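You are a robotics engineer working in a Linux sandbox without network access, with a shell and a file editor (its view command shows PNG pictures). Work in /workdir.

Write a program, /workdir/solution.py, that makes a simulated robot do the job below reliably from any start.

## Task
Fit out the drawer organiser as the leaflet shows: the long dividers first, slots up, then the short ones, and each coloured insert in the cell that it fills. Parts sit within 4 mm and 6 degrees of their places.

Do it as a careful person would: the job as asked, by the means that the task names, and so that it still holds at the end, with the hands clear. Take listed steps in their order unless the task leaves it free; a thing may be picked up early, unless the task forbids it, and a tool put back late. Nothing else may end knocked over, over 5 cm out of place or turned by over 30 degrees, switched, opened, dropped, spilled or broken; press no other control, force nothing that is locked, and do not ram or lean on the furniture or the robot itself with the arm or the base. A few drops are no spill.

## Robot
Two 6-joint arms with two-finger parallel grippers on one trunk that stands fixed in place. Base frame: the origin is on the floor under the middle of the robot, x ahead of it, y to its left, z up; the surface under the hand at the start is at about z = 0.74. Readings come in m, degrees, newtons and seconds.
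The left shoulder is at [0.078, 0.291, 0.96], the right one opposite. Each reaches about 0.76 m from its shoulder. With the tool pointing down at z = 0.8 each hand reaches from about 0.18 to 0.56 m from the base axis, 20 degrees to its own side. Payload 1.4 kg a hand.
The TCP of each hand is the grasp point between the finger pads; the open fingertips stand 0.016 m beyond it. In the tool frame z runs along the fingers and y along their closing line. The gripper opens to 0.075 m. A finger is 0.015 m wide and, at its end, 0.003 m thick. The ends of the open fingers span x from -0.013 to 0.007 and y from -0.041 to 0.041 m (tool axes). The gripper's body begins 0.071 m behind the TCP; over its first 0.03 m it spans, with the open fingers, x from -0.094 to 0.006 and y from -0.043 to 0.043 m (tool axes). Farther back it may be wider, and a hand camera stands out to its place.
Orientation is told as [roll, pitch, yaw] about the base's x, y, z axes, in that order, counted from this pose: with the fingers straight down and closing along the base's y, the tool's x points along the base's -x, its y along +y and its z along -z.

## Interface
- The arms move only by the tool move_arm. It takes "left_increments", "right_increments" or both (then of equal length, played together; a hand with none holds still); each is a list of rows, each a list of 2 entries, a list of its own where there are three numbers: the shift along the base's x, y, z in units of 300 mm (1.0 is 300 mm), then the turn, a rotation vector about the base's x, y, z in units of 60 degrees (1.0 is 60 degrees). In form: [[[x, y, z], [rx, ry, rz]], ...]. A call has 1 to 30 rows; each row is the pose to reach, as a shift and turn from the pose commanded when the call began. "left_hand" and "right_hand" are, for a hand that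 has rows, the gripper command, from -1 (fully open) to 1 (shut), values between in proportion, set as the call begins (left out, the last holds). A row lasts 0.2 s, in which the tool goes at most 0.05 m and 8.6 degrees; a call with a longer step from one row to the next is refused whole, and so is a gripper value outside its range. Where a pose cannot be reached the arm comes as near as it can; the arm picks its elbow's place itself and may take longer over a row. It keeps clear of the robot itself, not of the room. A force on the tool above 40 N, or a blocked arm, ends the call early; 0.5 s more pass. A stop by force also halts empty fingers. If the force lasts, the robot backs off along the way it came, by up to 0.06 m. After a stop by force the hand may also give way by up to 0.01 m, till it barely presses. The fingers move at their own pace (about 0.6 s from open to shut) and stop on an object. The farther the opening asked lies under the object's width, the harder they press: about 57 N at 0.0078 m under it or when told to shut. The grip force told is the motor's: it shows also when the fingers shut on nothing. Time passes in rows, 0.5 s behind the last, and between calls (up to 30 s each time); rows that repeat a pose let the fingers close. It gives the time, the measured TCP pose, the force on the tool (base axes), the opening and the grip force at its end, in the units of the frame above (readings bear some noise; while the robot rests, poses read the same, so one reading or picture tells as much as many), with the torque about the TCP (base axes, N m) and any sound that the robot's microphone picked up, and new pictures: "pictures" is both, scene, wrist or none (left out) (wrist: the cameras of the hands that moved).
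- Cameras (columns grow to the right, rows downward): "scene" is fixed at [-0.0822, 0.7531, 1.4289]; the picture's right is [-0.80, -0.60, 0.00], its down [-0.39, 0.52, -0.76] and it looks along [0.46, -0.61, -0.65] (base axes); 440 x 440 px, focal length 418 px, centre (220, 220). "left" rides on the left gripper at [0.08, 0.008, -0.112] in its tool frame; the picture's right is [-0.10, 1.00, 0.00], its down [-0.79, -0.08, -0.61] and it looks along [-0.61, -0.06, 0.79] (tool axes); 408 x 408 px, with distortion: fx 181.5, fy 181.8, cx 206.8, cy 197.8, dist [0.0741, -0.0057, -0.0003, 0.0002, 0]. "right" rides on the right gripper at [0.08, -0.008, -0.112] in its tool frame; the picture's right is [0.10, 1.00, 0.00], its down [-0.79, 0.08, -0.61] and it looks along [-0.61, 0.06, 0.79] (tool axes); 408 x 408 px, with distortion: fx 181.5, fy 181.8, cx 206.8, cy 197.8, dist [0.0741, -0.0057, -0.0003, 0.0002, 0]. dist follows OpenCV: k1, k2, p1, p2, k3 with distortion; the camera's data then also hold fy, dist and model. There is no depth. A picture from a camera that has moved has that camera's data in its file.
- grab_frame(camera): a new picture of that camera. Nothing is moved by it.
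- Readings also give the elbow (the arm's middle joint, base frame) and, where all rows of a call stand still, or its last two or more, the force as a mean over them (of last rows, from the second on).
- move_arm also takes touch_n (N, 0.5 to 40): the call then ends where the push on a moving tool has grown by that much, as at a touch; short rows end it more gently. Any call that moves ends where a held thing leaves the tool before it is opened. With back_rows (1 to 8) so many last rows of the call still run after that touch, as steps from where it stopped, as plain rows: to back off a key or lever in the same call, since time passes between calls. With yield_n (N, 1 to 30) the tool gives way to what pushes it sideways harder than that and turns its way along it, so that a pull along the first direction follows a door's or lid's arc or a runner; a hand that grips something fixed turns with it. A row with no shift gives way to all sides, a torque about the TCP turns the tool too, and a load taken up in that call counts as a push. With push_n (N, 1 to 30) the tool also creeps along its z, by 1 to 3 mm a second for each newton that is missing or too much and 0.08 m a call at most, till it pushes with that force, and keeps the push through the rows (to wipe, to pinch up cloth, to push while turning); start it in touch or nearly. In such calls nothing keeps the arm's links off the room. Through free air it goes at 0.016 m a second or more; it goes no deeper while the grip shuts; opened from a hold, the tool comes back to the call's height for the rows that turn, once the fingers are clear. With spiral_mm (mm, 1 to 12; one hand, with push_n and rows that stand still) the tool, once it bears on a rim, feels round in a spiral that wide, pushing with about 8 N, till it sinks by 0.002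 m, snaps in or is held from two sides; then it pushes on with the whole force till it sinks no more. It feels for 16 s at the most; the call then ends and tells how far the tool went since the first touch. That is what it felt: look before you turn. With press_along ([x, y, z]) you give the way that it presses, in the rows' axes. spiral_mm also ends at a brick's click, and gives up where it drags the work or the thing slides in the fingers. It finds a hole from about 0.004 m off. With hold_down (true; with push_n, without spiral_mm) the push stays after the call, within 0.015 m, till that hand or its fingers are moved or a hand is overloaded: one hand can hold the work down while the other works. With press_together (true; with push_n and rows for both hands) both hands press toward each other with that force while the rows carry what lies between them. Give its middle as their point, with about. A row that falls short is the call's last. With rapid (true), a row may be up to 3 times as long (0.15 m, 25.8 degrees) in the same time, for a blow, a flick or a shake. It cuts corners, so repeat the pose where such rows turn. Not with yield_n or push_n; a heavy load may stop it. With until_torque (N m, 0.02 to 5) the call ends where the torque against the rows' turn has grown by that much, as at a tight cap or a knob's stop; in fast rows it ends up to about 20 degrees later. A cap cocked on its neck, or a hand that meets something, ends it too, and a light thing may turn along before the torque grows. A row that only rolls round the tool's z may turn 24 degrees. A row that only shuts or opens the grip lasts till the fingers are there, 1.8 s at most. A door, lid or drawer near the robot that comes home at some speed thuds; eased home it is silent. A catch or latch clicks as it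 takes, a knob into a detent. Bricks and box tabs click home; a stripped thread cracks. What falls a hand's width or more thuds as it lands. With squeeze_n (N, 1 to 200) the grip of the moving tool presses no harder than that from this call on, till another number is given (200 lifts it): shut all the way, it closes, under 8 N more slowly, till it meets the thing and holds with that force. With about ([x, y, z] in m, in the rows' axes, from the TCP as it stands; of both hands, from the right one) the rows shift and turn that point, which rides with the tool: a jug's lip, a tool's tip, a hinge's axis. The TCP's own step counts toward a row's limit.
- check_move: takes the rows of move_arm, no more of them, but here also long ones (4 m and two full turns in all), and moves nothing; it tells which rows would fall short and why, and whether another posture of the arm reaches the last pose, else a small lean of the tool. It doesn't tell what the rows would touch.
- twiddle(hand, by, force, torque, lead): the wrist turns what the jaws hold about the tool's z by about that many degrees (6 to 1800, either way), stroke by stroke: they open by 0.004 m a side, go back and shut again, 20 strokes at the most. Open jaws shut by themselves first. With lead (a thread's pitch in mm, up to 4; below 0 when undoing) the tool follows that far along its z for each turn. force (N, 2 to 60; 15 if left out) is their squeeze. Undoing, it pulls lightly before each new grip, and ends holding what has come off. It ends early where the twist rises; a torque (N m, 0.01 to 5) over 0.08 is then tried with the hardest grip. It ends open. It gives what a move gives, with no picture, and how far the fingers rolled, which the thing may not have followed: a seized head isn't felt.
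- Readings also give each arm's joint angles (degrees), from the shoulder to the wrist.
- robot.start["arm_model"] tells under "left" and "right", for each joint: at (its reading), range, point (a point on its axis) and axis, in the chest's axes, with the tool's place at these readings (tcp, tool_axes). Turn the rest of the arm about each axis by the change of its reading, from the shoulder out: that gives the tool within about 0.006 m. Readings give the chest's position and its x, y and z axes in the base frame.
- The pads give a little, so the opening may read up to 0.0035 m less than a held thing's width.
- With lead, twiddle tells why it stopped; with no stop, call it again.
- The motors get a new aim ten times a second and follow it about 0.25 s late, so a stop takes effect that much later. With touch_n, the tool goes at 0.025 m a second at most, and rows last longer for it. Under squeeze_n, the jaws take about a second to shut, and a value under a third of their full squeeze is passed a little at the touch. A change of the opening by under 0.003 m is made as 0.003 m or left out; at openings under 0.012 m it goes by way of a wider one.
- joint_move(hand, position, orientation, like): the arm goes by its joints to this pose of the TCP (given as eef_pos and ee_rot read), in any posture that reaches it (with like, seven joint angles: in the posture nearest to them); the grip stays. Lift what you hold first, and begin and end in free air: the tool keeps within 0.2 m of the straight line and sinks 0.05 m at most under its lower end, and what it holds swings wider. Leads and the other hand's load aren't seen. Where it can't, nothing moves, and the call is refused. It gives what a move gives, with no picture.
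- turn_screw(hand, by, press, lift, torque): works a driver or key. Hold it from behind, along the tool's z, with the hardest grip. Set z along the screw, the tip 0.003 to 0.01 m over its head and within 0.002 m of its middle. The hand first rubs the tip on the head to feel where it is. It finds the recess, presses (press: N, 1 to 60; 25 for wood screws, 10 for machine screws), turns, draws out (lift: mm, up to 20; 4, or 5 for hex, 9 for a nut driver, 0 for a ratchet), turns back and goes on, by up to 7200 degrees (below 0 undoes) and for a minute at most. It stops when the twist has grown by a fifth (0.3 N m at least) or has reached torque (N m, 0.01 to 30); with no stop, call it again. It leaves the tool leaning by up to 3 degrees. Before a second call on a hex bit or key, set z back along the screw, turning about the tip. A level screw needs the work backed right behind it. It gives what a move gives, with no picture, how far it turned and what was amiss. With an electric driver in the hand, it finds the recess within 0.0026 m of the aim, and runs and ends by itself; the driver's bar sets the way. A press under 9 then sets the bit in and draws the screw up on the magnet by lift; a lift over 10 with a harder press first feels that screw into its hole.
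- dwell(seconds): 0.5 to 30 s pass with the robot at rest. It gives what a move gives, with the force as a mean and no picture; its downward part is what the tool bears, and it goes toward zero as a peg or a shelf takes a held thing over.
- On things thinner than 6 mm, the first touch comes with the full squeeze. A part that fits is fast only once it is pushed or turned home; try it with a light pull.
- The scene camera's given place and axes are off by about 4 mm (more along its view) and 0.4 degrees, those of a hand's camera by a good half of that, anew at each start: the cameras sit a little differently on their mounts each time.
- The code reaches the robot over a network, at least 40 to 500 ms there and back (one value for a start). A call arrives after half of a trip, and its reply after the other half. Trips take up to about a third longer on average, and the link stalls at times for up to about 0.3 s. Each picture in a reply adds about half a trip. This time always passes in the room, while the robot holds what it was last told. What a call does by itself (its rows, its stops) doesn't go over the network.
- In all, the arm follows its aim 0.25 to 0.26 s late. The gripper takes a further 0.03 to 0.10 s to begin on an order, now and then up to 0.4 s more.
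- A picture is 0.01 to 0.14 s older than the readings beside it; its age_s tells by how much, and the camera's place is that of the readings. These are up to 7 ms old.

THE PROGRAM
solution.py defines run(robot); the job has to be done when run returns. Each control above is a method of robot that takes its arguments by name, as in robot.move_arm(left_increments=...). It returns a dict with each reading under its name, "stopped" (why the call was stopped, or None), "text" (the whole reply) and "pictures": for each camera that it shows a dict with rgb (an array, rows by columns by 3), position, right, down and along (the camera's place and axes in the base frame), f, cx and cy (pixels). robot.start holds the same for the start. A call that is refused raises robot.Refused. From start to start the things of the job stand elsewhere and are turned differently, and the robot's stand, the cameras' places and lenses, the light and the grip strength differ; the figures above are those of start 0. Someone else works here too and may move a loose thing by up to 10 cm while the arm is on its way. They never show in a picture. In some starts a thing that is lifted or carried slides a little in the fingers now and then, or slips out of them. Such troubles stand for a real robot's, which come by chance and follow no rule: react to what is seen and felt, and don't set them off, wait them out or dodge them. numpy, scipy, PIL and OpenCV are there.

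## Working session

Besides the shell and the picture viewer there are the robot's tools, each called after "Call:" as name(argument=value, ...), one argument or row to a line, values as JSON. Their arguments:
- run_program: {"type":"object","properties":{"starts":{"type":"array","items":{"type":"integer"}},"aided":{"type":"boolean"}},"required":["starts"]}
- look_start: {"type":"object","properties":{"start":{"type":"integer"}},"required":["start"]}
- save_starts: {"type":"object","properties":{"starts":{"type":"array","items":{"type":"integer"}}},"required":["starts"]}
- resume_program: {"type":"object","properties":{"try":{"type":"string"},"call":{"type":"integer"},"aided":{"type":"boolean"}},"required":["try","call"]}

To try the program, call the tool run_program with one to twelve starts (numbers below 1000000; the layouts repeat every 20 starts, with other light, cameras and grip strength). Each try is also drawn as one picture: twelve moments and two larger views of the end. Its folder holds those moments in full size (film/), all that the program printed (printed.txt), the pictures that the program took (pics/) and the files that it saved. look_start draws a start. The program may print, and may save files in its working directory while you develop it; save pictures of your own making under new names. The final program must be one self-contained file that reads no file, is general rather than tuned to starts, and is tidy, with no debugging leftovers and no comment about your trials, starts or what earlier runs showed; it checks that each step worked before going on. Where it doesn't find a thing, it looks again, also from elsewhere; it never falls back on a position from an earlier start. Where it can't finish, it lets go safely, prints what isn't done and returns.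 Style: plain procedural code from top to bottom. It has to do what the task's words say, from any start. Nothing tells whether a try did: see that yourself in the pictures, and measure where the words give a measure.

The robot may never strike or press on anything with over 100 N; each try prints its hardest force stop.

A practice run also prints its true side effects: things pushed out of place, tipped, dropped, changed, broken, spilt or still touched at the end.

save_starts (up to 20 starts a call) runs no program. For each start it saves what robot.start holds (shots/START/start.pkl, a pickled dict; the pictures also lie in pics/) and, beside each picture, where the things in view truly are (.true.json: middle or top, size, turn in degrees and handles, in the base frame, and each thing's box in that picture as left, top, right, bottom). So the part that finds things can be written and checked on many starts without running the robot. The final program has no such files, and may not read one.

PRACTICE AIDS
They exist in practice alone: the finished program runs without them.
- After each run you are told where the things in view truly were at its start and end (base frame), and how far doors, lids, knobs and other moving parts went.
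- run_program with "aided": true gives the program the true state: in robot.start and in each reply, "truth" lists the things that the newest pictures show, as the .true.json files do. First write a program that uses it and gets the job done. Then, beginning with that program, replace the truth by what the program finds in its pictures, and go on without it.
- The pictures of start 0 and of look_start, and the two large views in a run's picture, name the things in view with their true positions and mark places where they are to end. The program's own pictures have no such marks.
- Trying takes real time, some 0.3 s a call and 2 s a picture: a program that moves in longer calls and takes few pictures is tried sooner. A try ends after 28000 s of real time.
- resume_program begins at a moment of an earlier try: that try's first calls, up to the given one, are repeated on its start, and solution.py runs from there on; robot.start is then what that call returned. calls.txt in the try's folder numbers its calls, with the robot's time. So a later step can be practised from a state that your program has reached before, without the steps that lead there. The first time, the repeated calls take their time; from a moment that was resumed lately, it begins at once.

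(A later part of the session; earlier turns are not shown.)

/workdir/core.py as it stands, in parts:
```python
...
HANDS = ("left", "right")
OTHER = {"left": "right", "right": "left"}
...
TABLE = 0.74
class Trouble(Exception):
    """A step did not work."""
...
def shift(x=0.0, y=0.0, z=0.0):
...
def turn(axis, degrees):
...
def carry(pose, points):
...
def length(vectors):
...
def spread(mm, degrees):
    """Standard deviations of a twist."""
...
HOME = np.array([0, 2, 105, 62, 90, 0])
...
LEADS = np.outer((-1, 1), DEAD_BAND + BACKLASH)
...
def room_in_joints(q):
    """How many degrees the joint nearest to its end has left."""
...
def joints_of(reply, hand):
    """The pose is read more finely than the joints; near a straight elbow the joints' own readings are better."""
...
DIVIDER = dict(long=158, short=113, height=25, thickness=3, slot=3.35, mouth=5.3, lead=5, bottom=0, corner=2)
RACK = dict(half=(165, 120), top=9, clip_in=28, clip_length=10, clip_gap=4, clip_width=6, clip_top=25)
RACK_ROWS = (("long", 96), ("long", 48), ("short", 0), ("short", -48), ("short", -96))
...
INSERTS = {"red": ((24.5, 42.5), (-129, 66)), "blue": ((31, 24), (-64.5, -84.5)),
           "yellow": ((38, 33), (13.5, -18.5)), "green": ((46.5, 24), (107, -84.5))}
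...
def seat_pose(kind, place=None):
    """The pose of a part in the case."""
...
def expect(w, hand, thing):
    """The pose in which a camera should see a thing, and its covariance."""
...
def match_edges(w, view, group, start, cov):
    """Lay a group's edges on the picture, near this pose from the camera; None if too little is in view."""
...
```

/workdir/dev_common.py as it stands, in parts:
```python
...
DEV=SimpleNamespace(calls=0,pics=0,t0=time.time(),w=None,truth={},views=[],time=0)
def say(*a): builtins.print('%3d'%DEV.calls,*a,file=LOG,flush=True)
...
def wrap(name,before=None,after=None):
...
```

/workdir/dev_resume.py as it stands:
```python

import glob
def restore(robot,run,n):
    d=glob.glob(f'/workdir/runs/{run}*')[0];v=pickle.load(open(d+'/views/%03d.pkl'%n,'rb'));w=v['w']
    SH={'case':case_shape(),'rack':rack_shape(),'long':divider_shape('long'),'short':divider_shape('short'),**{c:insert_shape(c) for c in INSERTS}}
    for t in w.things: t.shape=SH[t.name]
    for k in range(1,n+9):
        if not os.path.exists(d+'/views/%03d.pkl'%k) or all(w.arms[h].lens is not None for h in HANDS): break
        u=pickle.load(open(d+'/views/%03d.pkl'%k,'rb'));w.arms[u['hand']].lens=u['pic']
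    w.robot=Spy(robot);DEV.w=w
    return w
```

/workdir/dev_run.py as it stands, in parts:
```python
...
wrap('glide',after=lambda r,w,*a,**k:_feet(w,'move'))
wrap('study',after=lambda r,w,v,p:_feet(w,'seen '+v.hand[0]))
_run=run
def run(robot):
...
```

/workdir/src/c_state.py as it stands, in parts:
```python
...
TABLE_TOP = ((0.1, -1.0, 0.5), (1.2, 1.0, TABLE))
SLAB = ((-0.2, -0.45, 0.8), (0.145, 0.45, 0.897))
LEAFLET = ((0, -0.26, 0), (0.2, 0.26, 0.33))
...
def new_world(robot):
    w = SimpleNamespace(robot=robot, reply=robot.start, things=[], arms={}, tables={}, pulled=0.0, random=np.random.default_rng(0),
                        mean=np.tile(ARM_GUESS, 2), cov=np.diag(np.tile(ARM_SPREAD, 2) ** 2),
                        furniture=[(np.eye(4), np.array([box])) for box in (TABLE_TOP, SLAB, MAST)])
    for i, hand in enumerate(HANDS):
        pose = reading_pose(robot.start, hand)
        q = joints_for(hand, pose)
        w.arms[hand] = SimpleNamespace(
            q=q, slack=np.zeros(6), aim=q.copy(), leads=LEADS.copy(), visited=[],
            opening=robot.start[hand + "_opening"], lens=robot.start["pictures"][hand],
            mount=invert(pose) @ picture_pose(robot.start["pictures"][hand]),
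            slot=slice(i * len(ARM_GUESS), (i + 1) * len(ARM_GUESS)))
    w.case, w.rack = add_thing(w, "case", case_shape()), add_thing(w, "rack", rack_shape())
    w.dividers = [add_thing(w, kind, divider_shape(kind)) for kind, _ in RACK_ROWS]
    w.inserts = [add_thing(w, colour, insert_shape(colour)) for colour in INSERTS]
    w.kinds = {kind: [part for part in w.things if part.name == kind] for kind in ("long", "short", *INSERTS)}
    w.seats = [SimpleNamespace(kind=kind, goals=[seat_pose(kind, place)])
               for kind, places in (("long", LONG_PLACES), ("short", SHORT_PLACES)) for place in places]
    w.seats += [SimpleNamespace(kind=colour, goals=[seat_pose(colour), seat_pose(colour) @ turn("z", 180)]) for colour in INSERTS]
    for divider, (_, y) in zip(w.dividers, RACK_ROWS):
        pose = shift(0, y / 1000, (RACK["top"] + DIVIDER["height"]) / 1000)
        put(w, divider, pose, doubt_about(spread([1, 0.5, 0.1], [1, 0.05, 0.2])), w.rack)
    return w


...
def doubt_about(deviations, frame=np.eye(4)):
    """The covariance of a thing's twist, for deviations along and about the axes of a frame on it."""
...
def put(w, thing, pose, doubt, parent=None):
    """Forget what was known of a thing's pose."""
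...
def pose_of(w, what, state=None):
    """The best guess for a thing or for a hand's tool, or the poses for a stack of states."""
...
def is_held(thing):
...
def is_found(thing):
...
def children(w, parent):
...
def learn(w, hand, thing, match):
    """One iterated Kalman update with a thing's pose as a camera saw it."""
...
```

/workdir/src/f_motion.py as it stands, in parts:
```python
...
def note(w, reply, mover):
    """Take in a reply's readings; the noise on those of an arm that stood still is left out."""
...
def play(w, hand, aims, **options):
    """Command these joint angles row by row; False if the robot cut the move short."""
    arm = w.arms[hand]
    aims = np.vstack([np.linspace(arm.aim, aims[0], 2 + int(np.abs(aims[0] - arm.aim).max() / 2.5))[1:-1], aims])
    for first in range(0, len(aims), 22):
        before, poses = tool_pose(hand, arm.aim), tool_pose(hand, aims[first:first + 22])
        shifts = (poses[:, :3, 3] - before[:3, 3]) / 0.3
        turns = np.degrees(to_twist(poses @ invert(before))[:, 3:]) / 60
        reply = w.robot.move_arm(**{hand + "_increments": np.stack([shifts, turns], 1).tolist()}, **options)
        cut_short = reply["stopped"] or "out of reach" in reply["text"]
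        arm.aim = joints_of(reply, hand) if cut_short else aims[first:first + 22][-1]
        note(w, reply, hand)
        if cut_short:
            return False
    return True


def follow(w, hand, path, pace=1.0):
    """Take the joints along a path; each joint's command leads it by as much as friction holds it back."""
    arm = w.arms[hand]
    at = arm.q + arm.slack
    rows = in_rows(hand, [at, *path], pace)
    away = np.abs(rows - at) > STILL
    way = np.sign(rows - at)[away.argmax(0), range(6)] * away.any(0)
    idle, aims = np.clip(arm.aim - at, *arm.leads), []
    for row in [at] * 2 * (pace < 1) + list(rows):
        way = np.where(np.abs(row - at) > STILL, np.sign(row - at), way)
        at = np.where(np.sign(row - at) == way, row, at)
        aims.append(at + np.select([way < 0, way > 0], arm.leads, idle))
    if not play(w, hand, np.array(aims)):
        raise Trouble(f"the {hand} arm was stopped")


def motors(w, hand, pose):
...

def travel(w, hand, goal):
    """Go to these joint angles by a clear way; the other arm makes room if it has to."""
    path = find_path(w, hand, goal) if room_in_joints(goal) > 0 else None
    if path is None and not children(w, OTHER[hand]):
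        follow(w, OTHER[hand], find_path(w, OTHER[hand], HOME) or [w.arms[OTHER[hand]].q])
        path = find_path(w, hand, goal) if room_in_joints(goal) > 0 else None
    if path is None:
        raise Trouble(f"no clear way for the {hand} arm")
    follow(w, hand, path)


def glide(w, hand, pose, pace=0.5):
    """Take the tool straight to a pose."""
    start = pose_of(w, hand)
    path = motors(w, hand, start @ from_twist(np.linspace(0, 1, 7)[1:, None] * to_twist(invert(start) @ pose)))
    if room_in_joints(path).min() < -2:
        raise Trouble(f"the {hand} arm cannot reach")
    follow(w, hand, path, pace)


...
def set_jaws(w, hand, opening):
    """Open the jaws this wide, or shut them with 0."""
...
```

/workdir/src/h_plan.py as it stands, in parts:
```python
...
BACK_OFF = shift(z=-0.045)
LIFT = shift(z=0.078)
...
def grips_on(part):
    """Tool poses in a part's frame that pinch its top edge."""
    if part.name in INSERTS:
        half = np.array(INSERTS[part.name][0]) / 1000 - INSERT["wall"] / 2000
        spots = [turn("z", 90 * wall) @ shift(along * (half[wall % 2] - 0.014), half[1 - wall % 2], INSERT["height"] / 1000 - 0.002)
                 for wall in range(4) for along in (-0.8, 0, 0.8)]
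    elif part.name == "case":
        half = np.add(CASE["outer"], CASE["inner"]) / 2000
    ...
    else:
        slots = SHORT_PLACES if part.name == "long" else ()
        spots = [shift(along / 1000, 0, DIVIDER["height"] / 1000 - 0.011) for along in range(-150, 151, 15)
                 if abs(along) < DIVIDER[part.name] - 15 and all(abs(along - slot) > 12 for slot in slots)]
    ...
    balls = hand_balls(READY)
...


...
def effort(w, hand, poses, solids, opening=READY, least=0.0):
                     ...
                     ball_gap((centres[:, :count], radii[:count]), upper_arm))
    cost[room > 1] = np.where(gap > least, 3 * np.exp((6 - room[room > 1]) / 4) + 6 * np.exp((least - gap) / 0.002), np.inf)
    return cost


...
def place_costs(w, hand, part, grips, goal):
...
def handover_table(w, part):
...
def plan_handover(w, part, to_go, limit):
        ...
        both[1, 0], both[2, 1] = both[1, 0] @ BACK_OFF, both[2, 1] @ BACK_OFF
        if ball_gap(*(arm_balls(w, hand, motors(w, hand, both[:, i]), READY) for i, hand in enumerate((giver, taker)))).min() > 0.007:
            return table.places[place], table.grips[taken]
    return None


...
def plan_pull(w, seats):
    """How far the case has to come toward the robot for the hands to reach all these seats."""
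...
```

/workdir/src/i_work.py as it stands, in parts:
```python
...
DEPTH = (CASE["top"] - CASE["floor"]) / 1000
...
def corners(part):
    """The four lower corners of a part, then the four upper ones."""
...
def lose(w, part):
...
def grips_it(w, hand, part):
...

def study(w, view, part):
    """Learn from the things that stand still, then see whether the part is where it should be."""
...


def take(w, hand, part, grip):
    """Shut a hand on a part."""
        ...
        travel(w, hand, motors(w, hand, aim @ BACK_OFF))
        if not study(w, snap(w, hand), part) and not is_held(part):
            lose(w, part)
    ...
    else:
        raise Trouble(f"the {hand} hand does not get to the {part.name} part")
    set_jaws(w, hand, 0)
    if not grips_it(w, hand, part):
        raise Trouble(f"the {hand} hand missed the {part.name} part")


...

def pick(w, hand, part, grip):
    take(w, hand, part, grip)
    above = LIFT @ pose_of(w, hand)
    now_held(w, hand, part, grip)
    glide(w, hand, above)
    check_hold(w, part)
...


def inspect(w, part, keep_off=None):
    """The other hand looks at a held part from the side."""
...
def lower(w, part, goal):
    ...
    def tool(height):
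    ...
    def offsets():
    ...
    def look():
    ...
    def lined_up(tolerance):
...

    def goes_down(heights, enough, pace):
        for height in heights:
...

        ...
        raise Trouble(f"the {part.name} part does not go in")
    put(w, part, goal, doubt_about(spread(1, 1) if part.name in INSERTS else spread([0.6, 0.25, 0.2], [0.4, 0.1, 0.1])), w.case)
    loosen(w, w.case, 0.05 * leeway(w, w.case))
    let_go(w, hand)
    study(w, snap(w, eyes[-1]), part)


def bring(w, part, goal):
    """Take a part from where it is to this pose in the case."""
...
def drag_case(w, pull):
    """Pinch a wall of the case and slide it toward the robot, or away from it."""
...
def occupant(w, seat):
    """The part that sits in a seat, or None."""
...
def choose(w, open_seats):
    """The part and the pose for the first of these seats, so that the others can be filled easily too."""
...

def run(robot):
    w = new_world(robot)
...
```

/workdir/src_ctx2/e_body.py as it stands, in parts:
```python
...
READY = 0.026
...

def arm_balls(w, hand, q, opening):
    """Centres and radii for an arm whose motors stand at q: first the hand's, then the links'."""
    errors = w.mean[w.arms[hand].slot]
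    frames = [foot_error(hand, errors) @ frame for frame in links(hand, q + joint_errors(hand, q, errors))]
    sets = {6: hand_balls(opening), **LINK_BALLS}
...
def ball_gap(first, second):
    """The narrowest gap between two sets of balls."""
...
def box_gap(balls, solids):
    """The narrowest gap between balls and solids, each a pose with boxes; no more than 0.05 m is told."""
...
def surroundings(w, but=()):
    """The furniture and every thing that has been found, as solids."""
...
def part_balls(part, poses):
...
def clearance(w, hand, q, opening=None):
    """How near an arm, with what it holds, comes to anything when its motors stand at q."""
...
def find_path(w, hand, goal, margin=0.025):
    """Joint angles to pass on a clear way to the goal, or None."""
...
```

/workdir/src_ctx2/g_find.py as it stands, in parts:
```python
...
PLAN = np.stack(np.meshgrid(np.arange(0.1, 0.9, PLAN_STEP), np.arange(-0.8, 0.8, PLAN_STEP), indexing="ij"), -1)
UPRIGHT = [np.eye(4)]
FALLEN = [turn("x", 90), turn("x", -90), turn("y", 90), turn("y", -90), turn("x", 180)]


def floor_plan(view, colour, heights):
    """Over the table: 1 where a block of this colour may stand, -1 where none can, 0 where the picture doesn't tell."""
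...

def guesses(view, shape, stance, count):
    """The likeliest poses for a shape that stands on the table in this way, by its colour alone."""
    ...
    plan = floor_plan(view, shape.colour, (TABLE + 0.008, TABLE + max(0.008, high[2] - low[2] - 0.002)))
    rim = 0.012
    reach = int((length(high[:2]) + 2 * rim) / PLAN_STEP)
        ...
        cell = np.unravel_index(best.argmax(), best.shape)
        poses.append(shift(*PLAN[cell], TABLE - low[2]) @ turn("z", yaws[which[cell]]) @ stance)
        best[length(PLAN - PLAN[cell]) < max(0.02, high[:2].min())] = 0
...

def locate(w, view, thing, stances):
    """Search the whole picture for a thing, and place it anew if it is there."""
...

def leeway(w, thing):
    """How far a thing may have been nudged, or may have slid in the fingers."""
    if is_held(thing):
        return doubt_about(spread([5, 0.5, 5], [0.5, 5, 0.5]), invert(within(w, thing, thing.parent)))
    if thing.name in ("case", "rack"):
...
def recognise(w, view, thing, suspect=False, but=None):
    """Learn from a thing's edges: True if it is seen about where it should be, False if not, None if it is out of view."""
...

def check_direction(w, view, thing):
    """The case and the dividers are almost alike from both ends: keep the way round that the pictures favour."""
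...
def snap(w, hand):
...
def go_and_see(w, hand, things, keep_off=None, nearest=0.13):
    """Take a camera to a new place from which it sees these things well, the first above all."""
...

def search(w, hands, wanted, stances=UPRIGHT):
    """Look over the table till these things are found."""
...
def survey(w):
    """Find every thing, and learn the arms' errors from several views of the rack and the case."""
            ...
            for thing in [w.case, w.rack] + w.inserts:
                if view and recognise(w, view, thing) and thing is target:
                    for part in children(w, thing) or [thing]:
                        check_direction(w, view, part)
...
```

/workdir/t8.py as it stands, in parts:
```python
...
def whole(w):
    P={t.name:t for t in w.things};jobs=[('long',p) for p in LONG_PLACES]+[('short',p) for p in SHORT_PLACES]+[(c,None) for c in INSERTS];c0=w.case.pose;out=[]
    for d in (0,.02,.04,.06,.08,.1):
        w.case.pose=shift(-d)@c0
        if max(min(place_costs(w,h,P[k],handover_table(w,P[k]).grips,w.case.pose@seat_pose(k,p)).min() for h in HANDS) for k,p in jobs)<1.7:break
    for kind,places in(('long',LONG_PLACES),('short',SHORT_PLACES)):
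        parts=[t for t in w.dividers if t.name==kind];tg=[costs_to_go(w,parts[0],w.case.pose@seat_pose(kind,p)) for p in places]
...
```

```bash
cd /workdir
python3 - <<'EOF'
def sub(p,a,b,n=1):
    s=open(p).read();assert s.count(a)>=1,(p,a);open(p,'w').write(s.replace(a,b))
sub('src/c_state.py','SLAB = ((-0.2, -0.45, 0.8), (0.145, 0.45, 0.897))','SLAB = ((-0.2, -0.46, 0.79), (0.164, 0.46, 0.91))')
sub('src/c_state.py','leads=LEADS.copy(), visited=[],','leads=LEADS.copy(), visited=[], shunned=np.zeros((0, 6)),')
# nominal balls
sub('src/e_body.py','''def arm_balls(w, hand, q, opening):
    """Centres and radii for an arm whose motors stand at q: first the hand's, then the links'."""
    errors = w.mean[w.arms[hand].slot]
''','''def arm_balls(w, hand, q, opening, truly=True):
    """Centres and radii for an arm whose motors stand at q, truly or as the robot reckons: the hand's, then the links'."""
    errors = w.mean[w.arms[hand].slot] * truly
''')
sub('src/h_plan.py','''        if ball_gap(*(arm_balls(w, hand, motors(w, hand, both[:, i]), READY) for i, hand in enumerate((giver, taker)))).min() > 0.007:
            return''','''        if all(ball_gap(arm_balls(w, giver, motors(w, giver, both[:, 0]), READY, truly),
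                        arm_balls(w, taker, motors(w, taker, both[:, 1]), READY, truly)).min() > 0.008 for truly in (True, False)):
            return''')
sub('src/h_plan.py','''    cost[room > 1] = np.where(gap > least, 3 * np.exp((6 - room[room > 1]) / 4) + 6 * np.exp((least - gap) / 0.002), np.inf)
''','''    cost[room > 1] = np.where(gap > least, 3 * np.exp((6 - room[room > 1]) / 4) + 6 * np.exp((least - gap) / 0.002), np.inf)
    cost[room > 1] += 8 * np.exp(-(length(q[room > 1][:, None] - w.arms[hand].shunned) / 12) ** 2).sum(1)
''')
sub('src/h_plan.py','DIVIDER["height"] / 1000 - 0.011','DIVIDER["height"] / 1000 - 0.016')
sub('src/f_motion.py','''    if not play(w, hand, np.array(aims)):
        raise Trouble(f"the {hand} arm was stopped")
''','''    stop = play(w, hand, np.array(aims))
    if stop:
        if "left the tool" not in stop:
            shun(w, hand)
        raise Trouble(f"the {hand} arm was stopped: {stop}")


def shun(w, hand):
    """From now on, plans keep away from the posture in which this arm stands."""
    w.arms[hand].shunned = np.vstack([w.arms[hand].shunned, w.arms[hand].q])
    w.tables.clear()
''')
sub('src/f_motion.py','''row by row; False if the robot cut the move short."""''','''row by row; returns why the robot cut the move short, if it did."""''')
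sub('src/f_motion.py','''        cut_short = reply["stopped"] or "out of reach" in reply["text"]
        arm.aim = joints_of(reply, hand) if cut_short else aims[first:first + 22][-1]
        note(w, reply, hand)
        if cut_short:
            return False
    return True
''','''        stop = reply["stopped"] or ("out of reach" if "out of reach" in reply["text"] else None)
        arm.aim = joints_of(reply, hand) if stop else aims[first:first + 22][-1]
        note(w, reply, hand)
        if stop:
            return stop
    return None
''')
s=open('src/f_motion.py').read();a=s.index('def travel');b=s.index('def glide')
s=s[:a]+'''def travel(w, hand, goal):
    """Go to these joint angles by a clear way; the other arm makes room if it has to."""
    if room_in_joints(goal) < 0:
        raise Trouble(f"the {hand} arm cannot reach")
    other = w.arms[OTHER[hand]]
    crowded = ball_gap(arm_balls(w, hand, goal, READY), arm_balls(w, OTHER[hand], other.q, other.opening)) < 0.06
    path = find_path(w, hand, goal)
    if (crowded or path is None or clearance(w, hand, goal) < 0) and not children(w, OTHER[hand]):
        follow(w, OTHER[hand], find_path(w, OTHER[hand], HOME) or [other.q])
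        path = find_path(w, hand, goal)
    if path is None:
        raise Trouble(f"no clear way for the {hand} arm")
    follow(w, hand, path)


'''+s[b:];open('src/f_motion.py','w').write(s)
s=open('src/g_find.py').read();a=s.index('def locate');b=s.index('def leeway')
s=s[:a]+'''def locate(w, view, thing):
    """Search the whole picture for a thing that stands on the table, and place it anew if it is there."""
    before, best = (thing.pose, thing.parent, w.mean.copy(), w.cov.copy()), None
    group, big = [thing] + children(w, thing), thing.name not in INSERTS
    others = surroundings(w, but=group)[len(w.furniture):]
    anywhere = doubt_about(spread([50, 50, 0.01], [0.01, 0.01, 15]) if big else spread([50, 50, 8], [8, 8, 15]))
    for guess in guesses(view, thing.shape, 3):
        for pose in [guess, guess @ turn("z", 180)] if big else [guess]:
            put(w, thing, pose, anywhere)
            start, cov = expect(w, view.hand, thing)
            cov = np.linalg.inv(np.linalg.inv(cov) + np.diag(spread(8, [2, 2, 3] if big else 6) ** -2))
            match = match_edges(w, view, group, start, cov) if box_gap(part_balls(thing, pose), others) > -0.005 else None
            if match and match.quality > 0.42 and (best is None or match.merit > best[0].merit):
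                best = match, pose
    thing.pose, thing.parent, w.mean, w.cov = before
    if best:
        put(w, thing, best[1], anywhere)
        learn(w, view.hand, thing, best[0])
    return best is not None


'''+s[b:]
a=s.index('def guesses');b=s.index('    rim = 0.012')
s=s[:a]+'''def guesses(view, shape, count):
    """The likeliest poses for a shape that stands on the table, by its colour alone."""
    low, high = shape.bounds
    plan = floor_plan(view, shape.colour, (TABLE + 0.008, TABLE + max(0.008, high[2] - low[2] - 0.002)))
'''+s[b:]
s=s.replace(' @ turn("z", yaws[which[cell]]) @ stance)',' @ turn("z", yaws[which[cell]]))')
s=s.replace('''UPRIGHT = [np.eye(4)]
FALLEN = [turn("x", 90), turn("x", -90), turn("y", 90), turn("y", -90), turn("x", 180)]
''','')
s=s.replace('def search(w, hands, wanted, stances=UPRIGHT):','def search(w, hands, wanted):').replace('locate(w, view, thing, stances)','locate(w, view, thing)')
s=s.replace('spread([5, 0.5, 5], [0.5, 5, 0.5])','spread([6, 0.5, 8], [0.5, 5, 0.5])')
s=s.replace('''                if view and recognise(w, view, thing) and thing is target:
''','''                if view and keep_track(w, view, thing) and thing is target:
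''')
s=s.replace('''def check_direction(''','''def keep_track(w, view, thing, **options):
    """Recognise a thing; one that stands on the table and is not at its place is looked for in the whole picture."""
    seen = recognise(w, view, thing, **options)
    if seen is False and thing.parent is None and locate(w, view, thing):
        thing.votes = 0
        return True
    return seen


def check_direction(''')
open('src/g_find.py','w').write(s)
s=open('src/i_work.py').read()
a=s.index('def study');b=s.index('def take')
s=s[:a]+'''def study(w, view, part, suspect=False):
    """Learn from the things that stand still, then see whether the part is where it should be."""
    for thing in (w.case, w.rack):
        if thing is not part:
            keep_track(w, view, thing, but=part)
    return keep_track(w, view, part, suspect=suspect or is_held(part) and part.parent != view.hand)


'''+s[b:]
s=s.replace('if not study(w, snap(w, hand), part) and not is_held(part):','if not study(w, snap(w, hand), part, suspect=True) and not is_held(part):')
s=s.replace('''    else:
        raise Trouble(f"the {hand} hand does not get''','''    else:
        shun(w, hand)
        raise Trouble(f"the {hand} hand does not get''')
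s=s.replace('''    if not grips_it(w, hand, part):
        raise Trouble(f"the {hand} hand missed''','''    if not grips_it(w, hand, part):
        shun(w, hand)
        raise Trouble(f"the {hand} hand missed''')
a=s.index('    def goes_down');b=s.index('    put(w, part, goal, doubt_about')
s=s[:a]+'''    def goes_in():
        glide(w, hand, shift(z=DEPTH - 0.01 - offsets()[:, 2].mean()) @ pose_of(w, hand), pace=0.1)
        look()
        if offsets()[:, 2].max() > DEPTH - 0.003:
            return False
        for extra in (0, 0.006, 0.014):
            glide(w, hand, tool(bottom - extra), pace=0.2)
            if offsets()[:, 2].max() < near_enough:
                break
        look()
        return offsets()[:, 2].max() < near_enough + 0.001

    travel(w, hand, motors(w, hand, tool(LIFT[2, 3])))
    for attempt in range(8):
        if attempt % 2 == 0:
            eyes = [hand, OTHER[hand]] if inspect(w, part, keep_off=motors(w, hand, tool(0))) else [hand]
        if lined_up(0.0014 + 0.0002 * attempt) and goes_in():
            break
        glide(w, hand, shift(z=LIFT[2, 3] - offsets()[:, 2].mean()) @ pose_of(w, hand), pace=0.3)
    else:
        shun(w, hand)
        raise Trouble(f"the {part.name} part does not go in")
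'''+s[b:]
s=s.replace('    study(w, snap(w, eyes[-1]), part)','    study(w, snap(w, eyes[-1]), part, suspect=True)')
s=s.replace('''        pick(w, hand, part, grip)
    for _ in range(4):
''','''        pick(w, hand, part, grip)
    if part.name not in INSERTS and part.votes < 5:
        inspect(w, part)
    for _ in range(4):
''')
a=s.index('def run(robot)')
s=s[:a]+'''def recover(w):
    """After a mishap: take the hands clear, and find again what is lost."""
    for hand in sorted(HANDS, key=lambda hand: len(children(w, hand))):
        for part in children(w, hand):
            if not grips_it(w, hand, part):
                put(w, part, None, np.zeros((6, 6)))
        for part in children(w, hand):
            rise = TABLE + 0.085 - carry(pose_of(w, part), corners(part))[:, 2].min()
            if rise > 0:
                glide(w, hand, shift(z=rise) @ pose_of(w, hand))
        if not children(w, hand):
            set_jaws(w, hand, READY)
            if clearance(w, hand, w.arms[hand].q) < 0.02:
                glide(w, hand, pose_of(w, hand) @ BACK_OFF)
            travel(w, hand, HOME)
    for part in w.things:
        if not is_found(part):
            find_again(w, part)


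def find_again(w, part):
    if part.name in ("long", "short"):
        y = RACK_ROWS[[part is other for other in w.dividers].index(True)][1]
        put(w, part, shift(0, y / 1000, (RACK["top"] + DIVIDER["height"]) / 1000), doubt_about(spread([8, 0.5, 0.1], [1, 0.05, 0.2])), w.rack)
        part.votes = 0
        for _ in range(2):
            view = go_and_see(w, "left", [part])
            if not (view and study(w, view, part, suspect=True)):
                lose(w, part)
            check_direction(w, view, part)
    else:
        search(w, HANDS, [part])


def next_step(w):
    """Fill the first open seat; False if there is none."""
    open_seats = [seat for seat in w.seats if occupant(w, seat) is None]
    if not open_seats:
        return False
    pull = plan_pull(w, open_seats)
    if pull and not any(is_held(part) for part in w.things):
        drag_case(w, pull)
    bring(w, *choose(w, open_seats))
    return True


def run(robot):
    w = new_world(robot)
    survey(w)
    for _ in range(20):
        try:
            if not next_step(w):
                break
        except Trouble as trouble:
            print(trouble)
            recover(w)
    if w.pulled > 0.04:
        drag_case(w, 0.03 - w.pulled)
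    for hand in HANDS:
        travel(w, hand, HOME)
    print([occupant(w, seat) is not None for seat in w.seats])


'''
open('src/i_work.py','w').write(s)
s=open('dev_run.py').read()
s=s.replace("lambda r,w,v,p:_feet","lambda r,w,v,p,**k:_feet")
s=s.replace("_run=run","""wrap('recover',before=lambda w:say('TROUBLE',traceback.format_exc().strip().split('\\n')[-1][18:120],{k:[(t['centre'],t['yaw'],t['tilt']) for t in v if t['tilt']>3] for k,v in DEV.truth.items() if any(t['tilt']>3 for t in v)}) or setattr(DEV,'low',None))
_run=run""")
open('dev_run.py','w').write(s)
s=open('t8.py').read()
s=s.replace("""    for d in (0,.02,.04,.06,.08,.1):
        w.case.pose=shift(-d)@c0
        if max(min(place_costs(w,h,P[k],handover_table(w,P[k]).grips,w.case.pose@seat_pose(k,p)).min() for h in HANDS) for k,p in jobs)<1.7:break
""","""    d=plan_pull(w,w.seats);w.case.pose=shift(-d)@c0
""");open('t8.py','w').write(s)
EOF
python3 build.py dev_common.py dev_run.py && (python3 t8.py 0 1 2 3 4 5 6 7 8 9 > o1.txt & python3 t8.py 10 11 12 13 14 15 16 17 18 19 > o2.txt; wait; cat o1.txt o2.txt | sed 's/ | red.*//' | cut -c1-260; cat o1.txt o2.txt | grep -c -e STUCK -e 'NO PICK')
```

```text
0 pull 0 11s L:0.1 l 0,0/0:0 | L:5.7 l -75,0/180:0 | S:0.3 l -30,0/0:0 | S:0.2 l -30,0/0:0 | S:9.9 l -60,0/180:0 >r 90,0/180:-48 >l -30,0/0:-14
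1 pull 0 11s L:0.8 l 0,0/0:-32 | L:8.1 l -135,0/180:-14 >r 75,0/180:-24 | S:0.5 l -15,0/0:-24 | S:1.1 l -15,0/0:-32 | S:7.0 l 30,0/180:-48 >r -90,0/0:-14
2 pull 0.06 11s L:5.8 l 75,0/180:-48 >r -45,0/0:-14 | L:2.8 l -60,0/0:-48 | S:5.9 l -75,0/0:-48 >r 45,0/0:13 | S:6.6 l -90,0/0:-48 >r 60,0/0:0 | S:6.6 l 60,0/180:-48 >r -15,0/0:-40
3 pull 0 10s L:7.5 l -75,0/180:0 >r 75,0/180:-48 | L:0.2 l 0,0/0:-14 | S:0.3 l -30,0/0:0 | S:0.4 l -30,0/0:0 | S:6.9 l 45,0/180:-40 >r -15,0/0:-48
4 pull 0 11s L:0.1 l 0,0/0:-14 | L:7.3 l 120,0/180:0 >r -45,0/0:-32 | S:0.1 l 0,0/180:0 | S:1.6 l 60,0/0:0 | S:1.0 l 45,0/0:0
5 pull 0 11s L:4.8 l 75,0/0:0 | L:0.2 l 0,0/180:-14 | S:6.3 l -60,0/0:-32 >r 60,0/180:-32 | S:6.2 l -60,0/0:-32 >r 60,0/180:-32 | S:0.2 l -15,0/180:-14
6 pull 0.05 11s L:0.1 l 0,0/180:-14 | L:5.7 l -75,0/0:-48 >r 30,0/180:-24 | S:1.5 l -15,0/0:-40 | S:0.4 l -15,0/0:-14 | S:11.5 l 30,0/180:-14 >r -90,0/0:-48 >l 75,0/0:-14
7 pull 0 11s L:0.2 l 0,0/180:-14 | L:5.8 l -75,0/0:-48 >r 30,0/180:-24 | S:1.9 l -15,0/0:-48 | S:0.7 l -30,0/0:-24 | S:7.6 l 90,0/180:-40 >r -75,0/180:0
8 pull 0 11s L:1.0 l -15,0/0:-32 | L:8.3 l -120,0/180:-14 >r 90,0/180:-24 | S:0.5 l -15,0/0:-24 | S:1.1 l -15,0/0:-32 | S:6.1 l 60,0/180:-48 >r -15,0/0:-40
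9 pull 0 11s L:4.0 l -75,0/180:0 | L:0.1 l 0,0/0:0 | S:0.1 l 0,0/180:0 | S:8.1 l 90,0/0:0 >r -90,0/0:-24 | S:8.0 l 90,0/0:0 >r -90,0/0:-24
10 pull 0.03 11s L:5.8 l 75,0/180:-48 >r -45,0/0:-14 | L:2.8 l -60,0/0:-48 | S:6.2 l -75,0/0:-48 >r 45,0/0:13 | S:7.2 l -90,0/0:-48 >r 45,0/0:0 | S:9.8 l 90,0/180:-48 >r -15,0/180:13
11 pull 0 11s L:0.2 l 0,0/180:-14 | L:6.4 l -60,0/0:-40 >r 75,0/180:-14 | S:1.8 r 60,0/180:-32 | S:0.5 l -15,0/0:-24 | S:0.4 l -15,0/0:-14
12 pull 0 10s L:0.3 l -15,0/0:-14 | L:8.8 l -75,0/180:-14 >r 90,0/180:-48 | S:0.4 l -15,0/0:-14 | S:0.5 l -15,0/0:-24 | S:5.9 l 90,0/180:-40 >r -30,0/0:-24
13 pull 0 11s L:0.2 l 0,0/0:-14 | L:7.8 l -135,0/180:-14 >r 75,0/180:-32 | S:0.4 l -15,0/0:-14 | S:0.4 l -15,0/0:-14 | S:7.1 l 90,0/180:-14 >r -15,0/0:-48
14 pull 0 11s L:3.4 l 0,0/180:0 | L:2.1 l -45,0/0:-40 | S:0.4 l -15,0/0:-14 | S:0.4 l -15,0/0:-14 | S:6.0 l 90,0/180:-40 >r -15,0/0:-32
15 pull 0 11s L:7.3 l 120,0/180:-48 >r -60,0/180:-14 | L:1.1 l -15,0/0:-32 | S:0.4 l -15,0/0:-14 | S:0.5 l -15,0/0:-24 | S:5.7 l 90,0/180:-48 >r -30,0/0:-14
16 pull 0 11s L:6.2 l 90,0/180:-32 >r -45,0/180:13 | L:1.4 l -45,0/0:-32 | S:0.4 l -15,0/0:-14 | S:0.8 l -15,0/0:-32 | S:6.1 l 60,0/180:-48 >r -15,0/0:-40
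17 pull 0.03 11s L:5.0 l -45,0/180:-14 | L:2.2 l -45,0/0:-40 | S:0.4 l -15,0/0:-14 | S:0.4 l -30,0/0:-14 | S:6.0 l 75,0/180:-48 >r -15,0/0:-32
18 pull 0 11s L:0.1 l 0,0/0:0 | L:4.6 l -75,0/180:0 | S:0.3 l -30,0/0:0 | S:0.3 l -30,0/0:0 | S:7.0 l 90,0/180:-14 >r -15,0/0:-48
19 pull 0 11s L:6.0 l 75,0/180:-32 >r -45,0/0:-32 | L:3.6 l 30,0/0:0 | S:6.0 l -75,0/0:-40 >r 60,0/180:-14 | S:6.0 l -75,0/0:-40 >r 60,0/180:-14 | S:0.5 l -15,0/180:-24
0
```

Call:
run_program(
  starts=[0,1,2,3,4,5],
  aided=true,
)

```text
start 0: the program ran to its end; ended at 86 s after 40 calls; force stops 0; side effects: do long1 is still touched; picture: runs/016_start0/film.png
truly, at the start (base frame, m): bamboo case middle [0.383, 0.053, 0.769], turned -89.0 degrees; long divider middle [0.437, 0.495, 0.774], turned -9.0 degrees; long divider middle [0.429, 0.447, 0.774], turned 171.0 degrees; short divider middle [0.421, 0.4, 0.774], turned -9.0 degrees; short divider middle [0.413, 0.353, 0.774], turned -9.0 degrees; short divider middle [0.405, 0.305, 0.774], turned 171.0 degrees; red insert middle [0.388, -0.225, 0.783], turned -133.0 degrees; yellow insert middle [0.538, -0.366, 0.783], turned 140.0 degrees; green insert middle [0.381, -0.341, 0.783], turned 123.0 degrees; blue insert middle [0.565, -0.217, 0.78], turned 82.0 degrees; bin board middle [0.424, -0.25, 0.744], turned -92.0 degrees; divider board middle [0.421, 0.4, 0.752], turned -99.0 degrees; leaflet middle [0.722, 0.057, 0.873], turned -90.0 degrees
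truly, at the end (base frame, m): bamboo case middle [0.383, 0.053, 0.769], turned -89.0 degrees; long divider middle [0.437, 0.495, 0.774], turned -9.0 degrees; long divider middle [0.425, 0.445, 0.845], turned 171.0 degrees; short divider middle [0.421, 0.4, 0.774], turned -9.0 degrees; short divider middle [0.413, 0.353, 0.774], turned -9.0 degrees; short divider middle [0.405, 0.305, 0.774], turned 171.0 degrees; red insert middle [0.388, -0.225, 0.783], turned -133.0 degrees; yellow insert middle [0.538, -0.366, 0.783], turned 140.0 degrees; green insert middle [0.381, -0.341, 0.783], turned 123.0 degrees; blue insert middle [0.565, -0.217, 0.78], turned 82.0 degrees; divider board middle [0.421, 0.4, 0.752], turned -99.0 degrees; bin board middle [0.424, -0.25, 0.744], turned -92.0 degrees

start 1: the program ran to its end; ended at 379 s after 261 calls; force stops 0; side effects: none; picture: runs/016_start1/film.png
truly, at the start (base frame, m): bamboo case middle [0.466, -0.138, 0.769], turned -94.0 degrees; long divider middle [0.428, 0.293, 0.774], turned -5.0 degrees; long divider middle [0.423, 0.245, 0.774], turned 175.0 degrees; short divider middle [0.419, 0.198, 0.774], turned -5.0 degrees; short divider middle [0.415, 0.15, 0.774], turned -5.0 degrees; short divider middle [0.411, 0.102, 0.774], turned 175.0 degrees; red insert middle [0.376, -0.394, 0.783], turned 109.0 degrees; yellow insert middle [0.553, -0.573, 0.783], turned 104.0 degrees; green insert middle [0.417, -0.522, 0.783], turned -68.0 degrees; blue insert middle [0.488, -0.384, 0.783], turned -75.0 degrees; divider board middle [0.419, 0.198, 0.752], turned -95.0 degrees; bin board middle [0.444, -0.481, 0.744], turned -81.0 degrees
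truly, at the end (base frame, m): bamboo case middle [0.466, -0.138, 0.769], turned -94.0 degrees; long divider middle [0.41, -0.134, 0.773], turned -94.0 degrees; long divider middle [0.485, -0.139, 0.773], turned -94.0 degrees; short divider middle [0.473, -0.038, 0.773], turned -4.0 degrees; short divider middle [0.42, 0.117, 0.774], turned -4.0 degrees; short divider middle [0.411, 0.102, 0.774], turned 175.0 degrees; red insert middle [0.376, -0.394, 0.783], turned 109.0 degrees; yellow insert middle [0.553, -0.573, 0.783], turned 104.0 degrees; green insert middle [0.417, -0.522, 0.783], turned -68.0 degrees; blue insert middle [0.488, -0.384, 0.783], turned -75.0 degrees; divider board middle [0.419, 0.198, 0.752], turned -95.0 degrees; bin board middle [0.444, -0.481, 0.744], turned -81.0 degrees; leaflet middle [0.721, -0.145, 0.873], turned -93.0 degrees
the left arm was stopped: stopped in row 5 (left hand): the held thing left the tool; the commanded pose is now the measured one
no way to take the short part
no way to take the short part
no way to take the short part
no way to take the short part
no way to take the short part
no way to take the short part
no way to take the short part
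no way to take the short part
no way to take the short part
no way to take the short part
no way to take the short part
no way to take the short part
no way to take the short part
no way to take the short part
no way to take the short part
no way to take the short part
[True, True, True, False, False, False, False, False, False]

start 2: the program ran to its end; ended at 834 s after 569 calls; force stops 0; side effects: none; picture: runs/016_start2/film.png
truly, at the start (base frame, m): bamboo case middle [0.572, -0.169, 0.769], turned 0.0 degrees; long divider middle [0.536, 0.314, 0.774], turned 3.0 degrees; long divider middle [0.539, 0.267, 0.774], turned -177.0 degrees; short divider middle [0.541, 0.219, 0.774], turned 3.0 degrees; short divider middle [0.544, 0.171, 0.774], turned 3.0 degrees; short divider middle [0.546, 0.123, 0.774], turned -177.0 degrees; red insert middle [0.545, -0.407, 0.783], turned 73.0 degrees; yellow insert middle [0.687, -0.519, 0.783], turned 128.0 degrees; green insert middle [0.451, -0.551, 0.783], turned -21.0 degrees; blue insert middle [0.675, -0.422, 0.783], turned 12.0 degrees; divider board middle [0.541, 0.219, 0.752], turned -87.0 degrees
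truly, at the end (base frame, m): bamboo case middle [0.526, -0.163, 0.769], turned 1.0 degrees; long divider middle [0.525, -0.145, 0.773], turned 1.0 degrees; long divider middle [0.527, -0.22, 0.773], turned 1.0 degrees; short divider middle [0.425, -0.165, 0.773], turned 91.0 degrees; short divider middle [0.497, -0.164, 0.773], turned 91.0 degrees; short divider middle [0.581, -0.163, 0.773], turned 91.0 degrees; red insert middle [0.395, -0.099, 0.782], turned -179.0 degrees; yellow insert middle [0.54, -0.182, 0.782], turned -179.0 degrees; green insert middle [0.635, -0.246, 0.782], turned 1.0 degrees; blue insert middle [0.464, -0.25, 0.782], turned 1.0 degrees; divider board middle [0.541, 0.219, 0.752], turned -87.0 degrees; bin board middle [0.575, -0.498, 0.744], turned -94.0 degrees
[True, True, True, True, True, True, True, True, True]

start 3: the program ran to its end; ended at 649 s after 442 calls; force stops 0; side effects: do bin blue is still touched; picture: runs/016_start3/film.png
truly, at the start (base frame, m): bamboo case middle [0.414, -0.024, 0.769], turned -92.0 degrees; long divider middle [0.399, 0.408, 0.774], turned 7.0 degrees; long divider middle [0.405, 0.361, 0.774], turned -173.0 degrees; short divider middle [0.41, 0.313, 0.774], turned 7.0 degrees; short divider middle [0.416, 0.265, 0.774], turned 7.0 degrees; short divider middle [0.421, 0.218, 0.774], turned -173.0 degrees; red insert middle [0.407, -0.355, 0.783], turned -172.0 degrees; yellow insert middle [0.538, -0.363, 0.783], turned 46.0 degrees; green insert middle [0.288, -0.454, 0.778], turned -56.0 degrees; blue insert middle [0.512, -0.259, 0.783], turned -17.0 degrees; bin board middle [0.444, -0.374, 0.744], turned -80.0 degrees; divider board middle [0.41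, 0.313, 0.752], turned -83.0 degrees
truly, at the end (base frame, m): bamboo case middle [0.414, -0.024, 0.769], turned -92.0 degrees; long divider middle [0.433, -0.024, 0.773], turned -92.0 degrees; long divider middle [0.358, -0.022, 0.773], turned -92.0 degrees; short divider middle [0.417, 0.076, 0.773], turned -2.0 degrees; short divider middle [0.415, 0.005, 0.773], turned -2.0 degrees; short divider middle [0.412, -0.08, 0.773], turned -2.0 degrees; red insert middle [0.485, 0.103, 0.782], turned -91.0 degrees; yellow insert middle [0.538, -0.363, 0.783], turned 46.0 degrees; green insert middle [0.288, -0.454, 0.778], turned -56.0 degrees; blue insert middle [0.344, -0.321, 0.939], turned 1.0 degrees; divider board middle [0.41, 0.313, 0.752], turned -83.0 degrees; bin board middle [0.444, -0.374, 0.744], turned -80.0 degrees
the blue part does not go in
no way to bring the blue part to its place
no way to bring the blue part to its place
no way to bring the blue part to its place
no way to bring the blue part to its place
no way to bring the blue part to its place
no way to bring the blue part to its place
no way to bring the blue part to its place
no way to bring the blue part to its place
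no way to bring the blue part to its place
no way to bring the blue part to its place
no way to bring the blue part to its place
no way to bring the blue part to its place
no way to bring the blue part to its place
[True, True, True, True, True, True, False, False, False]

start 4: the program ran to its end; ended at 785 s after 567 calls; force stops 0; side effects: none; picture: runs/016_start4/film.png
truly, at the start (base frame, m): bamboo case middle [0.402, 0.073, 0.769], turned -5.0 degrees; long divider middle [0.401, 0.493, 0.774], turned 0.0 degrees; long divider middle [0.402, 0.445, 0.774], turned -180.0 degrees; short divider middle [0.402, 0.397, 0.774], turned 0.0 degrees; short divider middle [0.402, 0.349, 0.774], turned 0.0 degrees; short divider middle [0.402, 0.301, 0.774], turned -180.0 degrees; red insert middle [0.42, -0.359, 0.783], turned 2.0 degrees; yellow insert middle [0.506, -0.316, 0.783], turned 111.0 degrees; green insert middle [0.342, -0.371, 0.783], turned 104.0 degrees; blue insert middle [0.472, -0.157, 0.783], turned 159.0 degrees; bin board middle [0.402, -0.267, 0.744], turned -83.0 degrees; divider board middle [0.402, 0.397, 0.752], turned -90.0 degrees
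truly, at the end (base frame, m): bamboo case middle [0.402, 0.073, 0.769], turned -5.0 degrees; long divider middle [0.397, 0.017, 0.773], turned -5.0 degrees; long divider middle [0.403, 0.092, 0.773], turned -5.0 degrees; short divider middle [0.373, 0.075, 0.773], turned 85.0 degrees; short divider middle [0.458, 0.068, 0.773], turned 85.0 degrees; short divider middle [0.302, 0.081, 0.773], turned 85.0 degrees; red insert middle [0.279, 0.149, 0.782], turned 175.0 degrees; yellow insert middle [0.412, 0.053, 0.782], turned 175.0 degrees; green insert middle [0.5, -0.021, 0.782], turned 176.0 degrees; blue insert middle [0.331, -0.007, 0.782], turned 175.0 degrees; bin board middle [0.402, -0.267, 0.744], turned -83.0 degrees; divider board middle [0.402, 0.397, 0.752], turned -90.0 degrees
[True, True, True, True, True, True, True, True, True]

start 5: the program ran to its end; ended at 1024 s after 601 calls; force stops 0; side effects: do bin yellow is still touched; picture: runs/016_start5/film.png
truly, at the start (base frame, m): bamboo case middle [0.428, -0.035, 0.769], turned 85.0 degrees; long divider middle [0.412, 0.406, 0.774], turned 7.0 degrees; long divider middle [0.417, 0.358, 0.774], turned -173.0 degrees; short divider middle [0.423, 0.31, 0.774], turned 7.0 degrees; short divider middle [0.428, 0.263, 0.774], turned 7.0 degrees; short divider middle [0.434, 0.215, 0.774], turned -173.0 degrees; red insert middle [0.475, -0.287, 0.783], turned 143.0 degrees; yellow insert middle [0.557, -0.427, 0.782], turned 135.0 degrees; green insert middle [0.29, -0.399, 0.782], turned 13.0 degrees; blue insert middle [0.453, -0.485, 0.781], turned 78.0 degrees; divider board middle [0.423, 0.31, 0.752], turned -83.0 degrees; bin board middle [0.425,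 -0.354, 0.744], turned -93.0 degrees
truly, at the end (base frame, m): bamboo case middle [0.428, -0.035, 0.769], turned 85.0 degrees; long divider middle [0.484, -0.041, 0.773], turned 85.0 degrees; long divider middle [0.409, -0.034, 0.773], turned 85.0 degrees; short divider middle [0.434, 0.021, 0.773], turned 175.0 degrees; short divider middle [0.419, -0.135, 0.773], turned 174.0 degrees; short divider middle [0.425, -0.065, 0.773], turned 175.0 degrees; red insert middle [0.349, -0.158, 0.782], turned 86.0 degrees; yellow insert middle [0.336, -0.268, 0.94], turned -179.0 degrees; green insert middle [0.29, -0.399, 0.782], turned 13.0 degrees; blue insert middle [0.506, -0.107, 0.782], turned 84.0 degrees; divider board middle [0.423, 0.311, 0.752], turned -83.0 degrees; bin board middle [0.425, -0.354, 0.744], turned -93.0 degrees; leaflet middle [0.725, -0.101, 0.873], turned -98.0 degrees
the yellow part does not go in
no way to bring the yellow part to its place
no way to bring the yellow part to its place
no way to bring the yellow part to its place
no way to bring the yellow part to its place
no way to bring the yellow part to its place
no way to bring the yellow part to its place
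no way to bring the yellow part to its place
no way to bring the yellow part to its place
no way to bring the yellow part to its place
no way to bring the yellow part to its place
no way to bring the yellow part to its place
no way to bring the yellow part to its place
[True, True, True, True, True, True, True, False, False]
```

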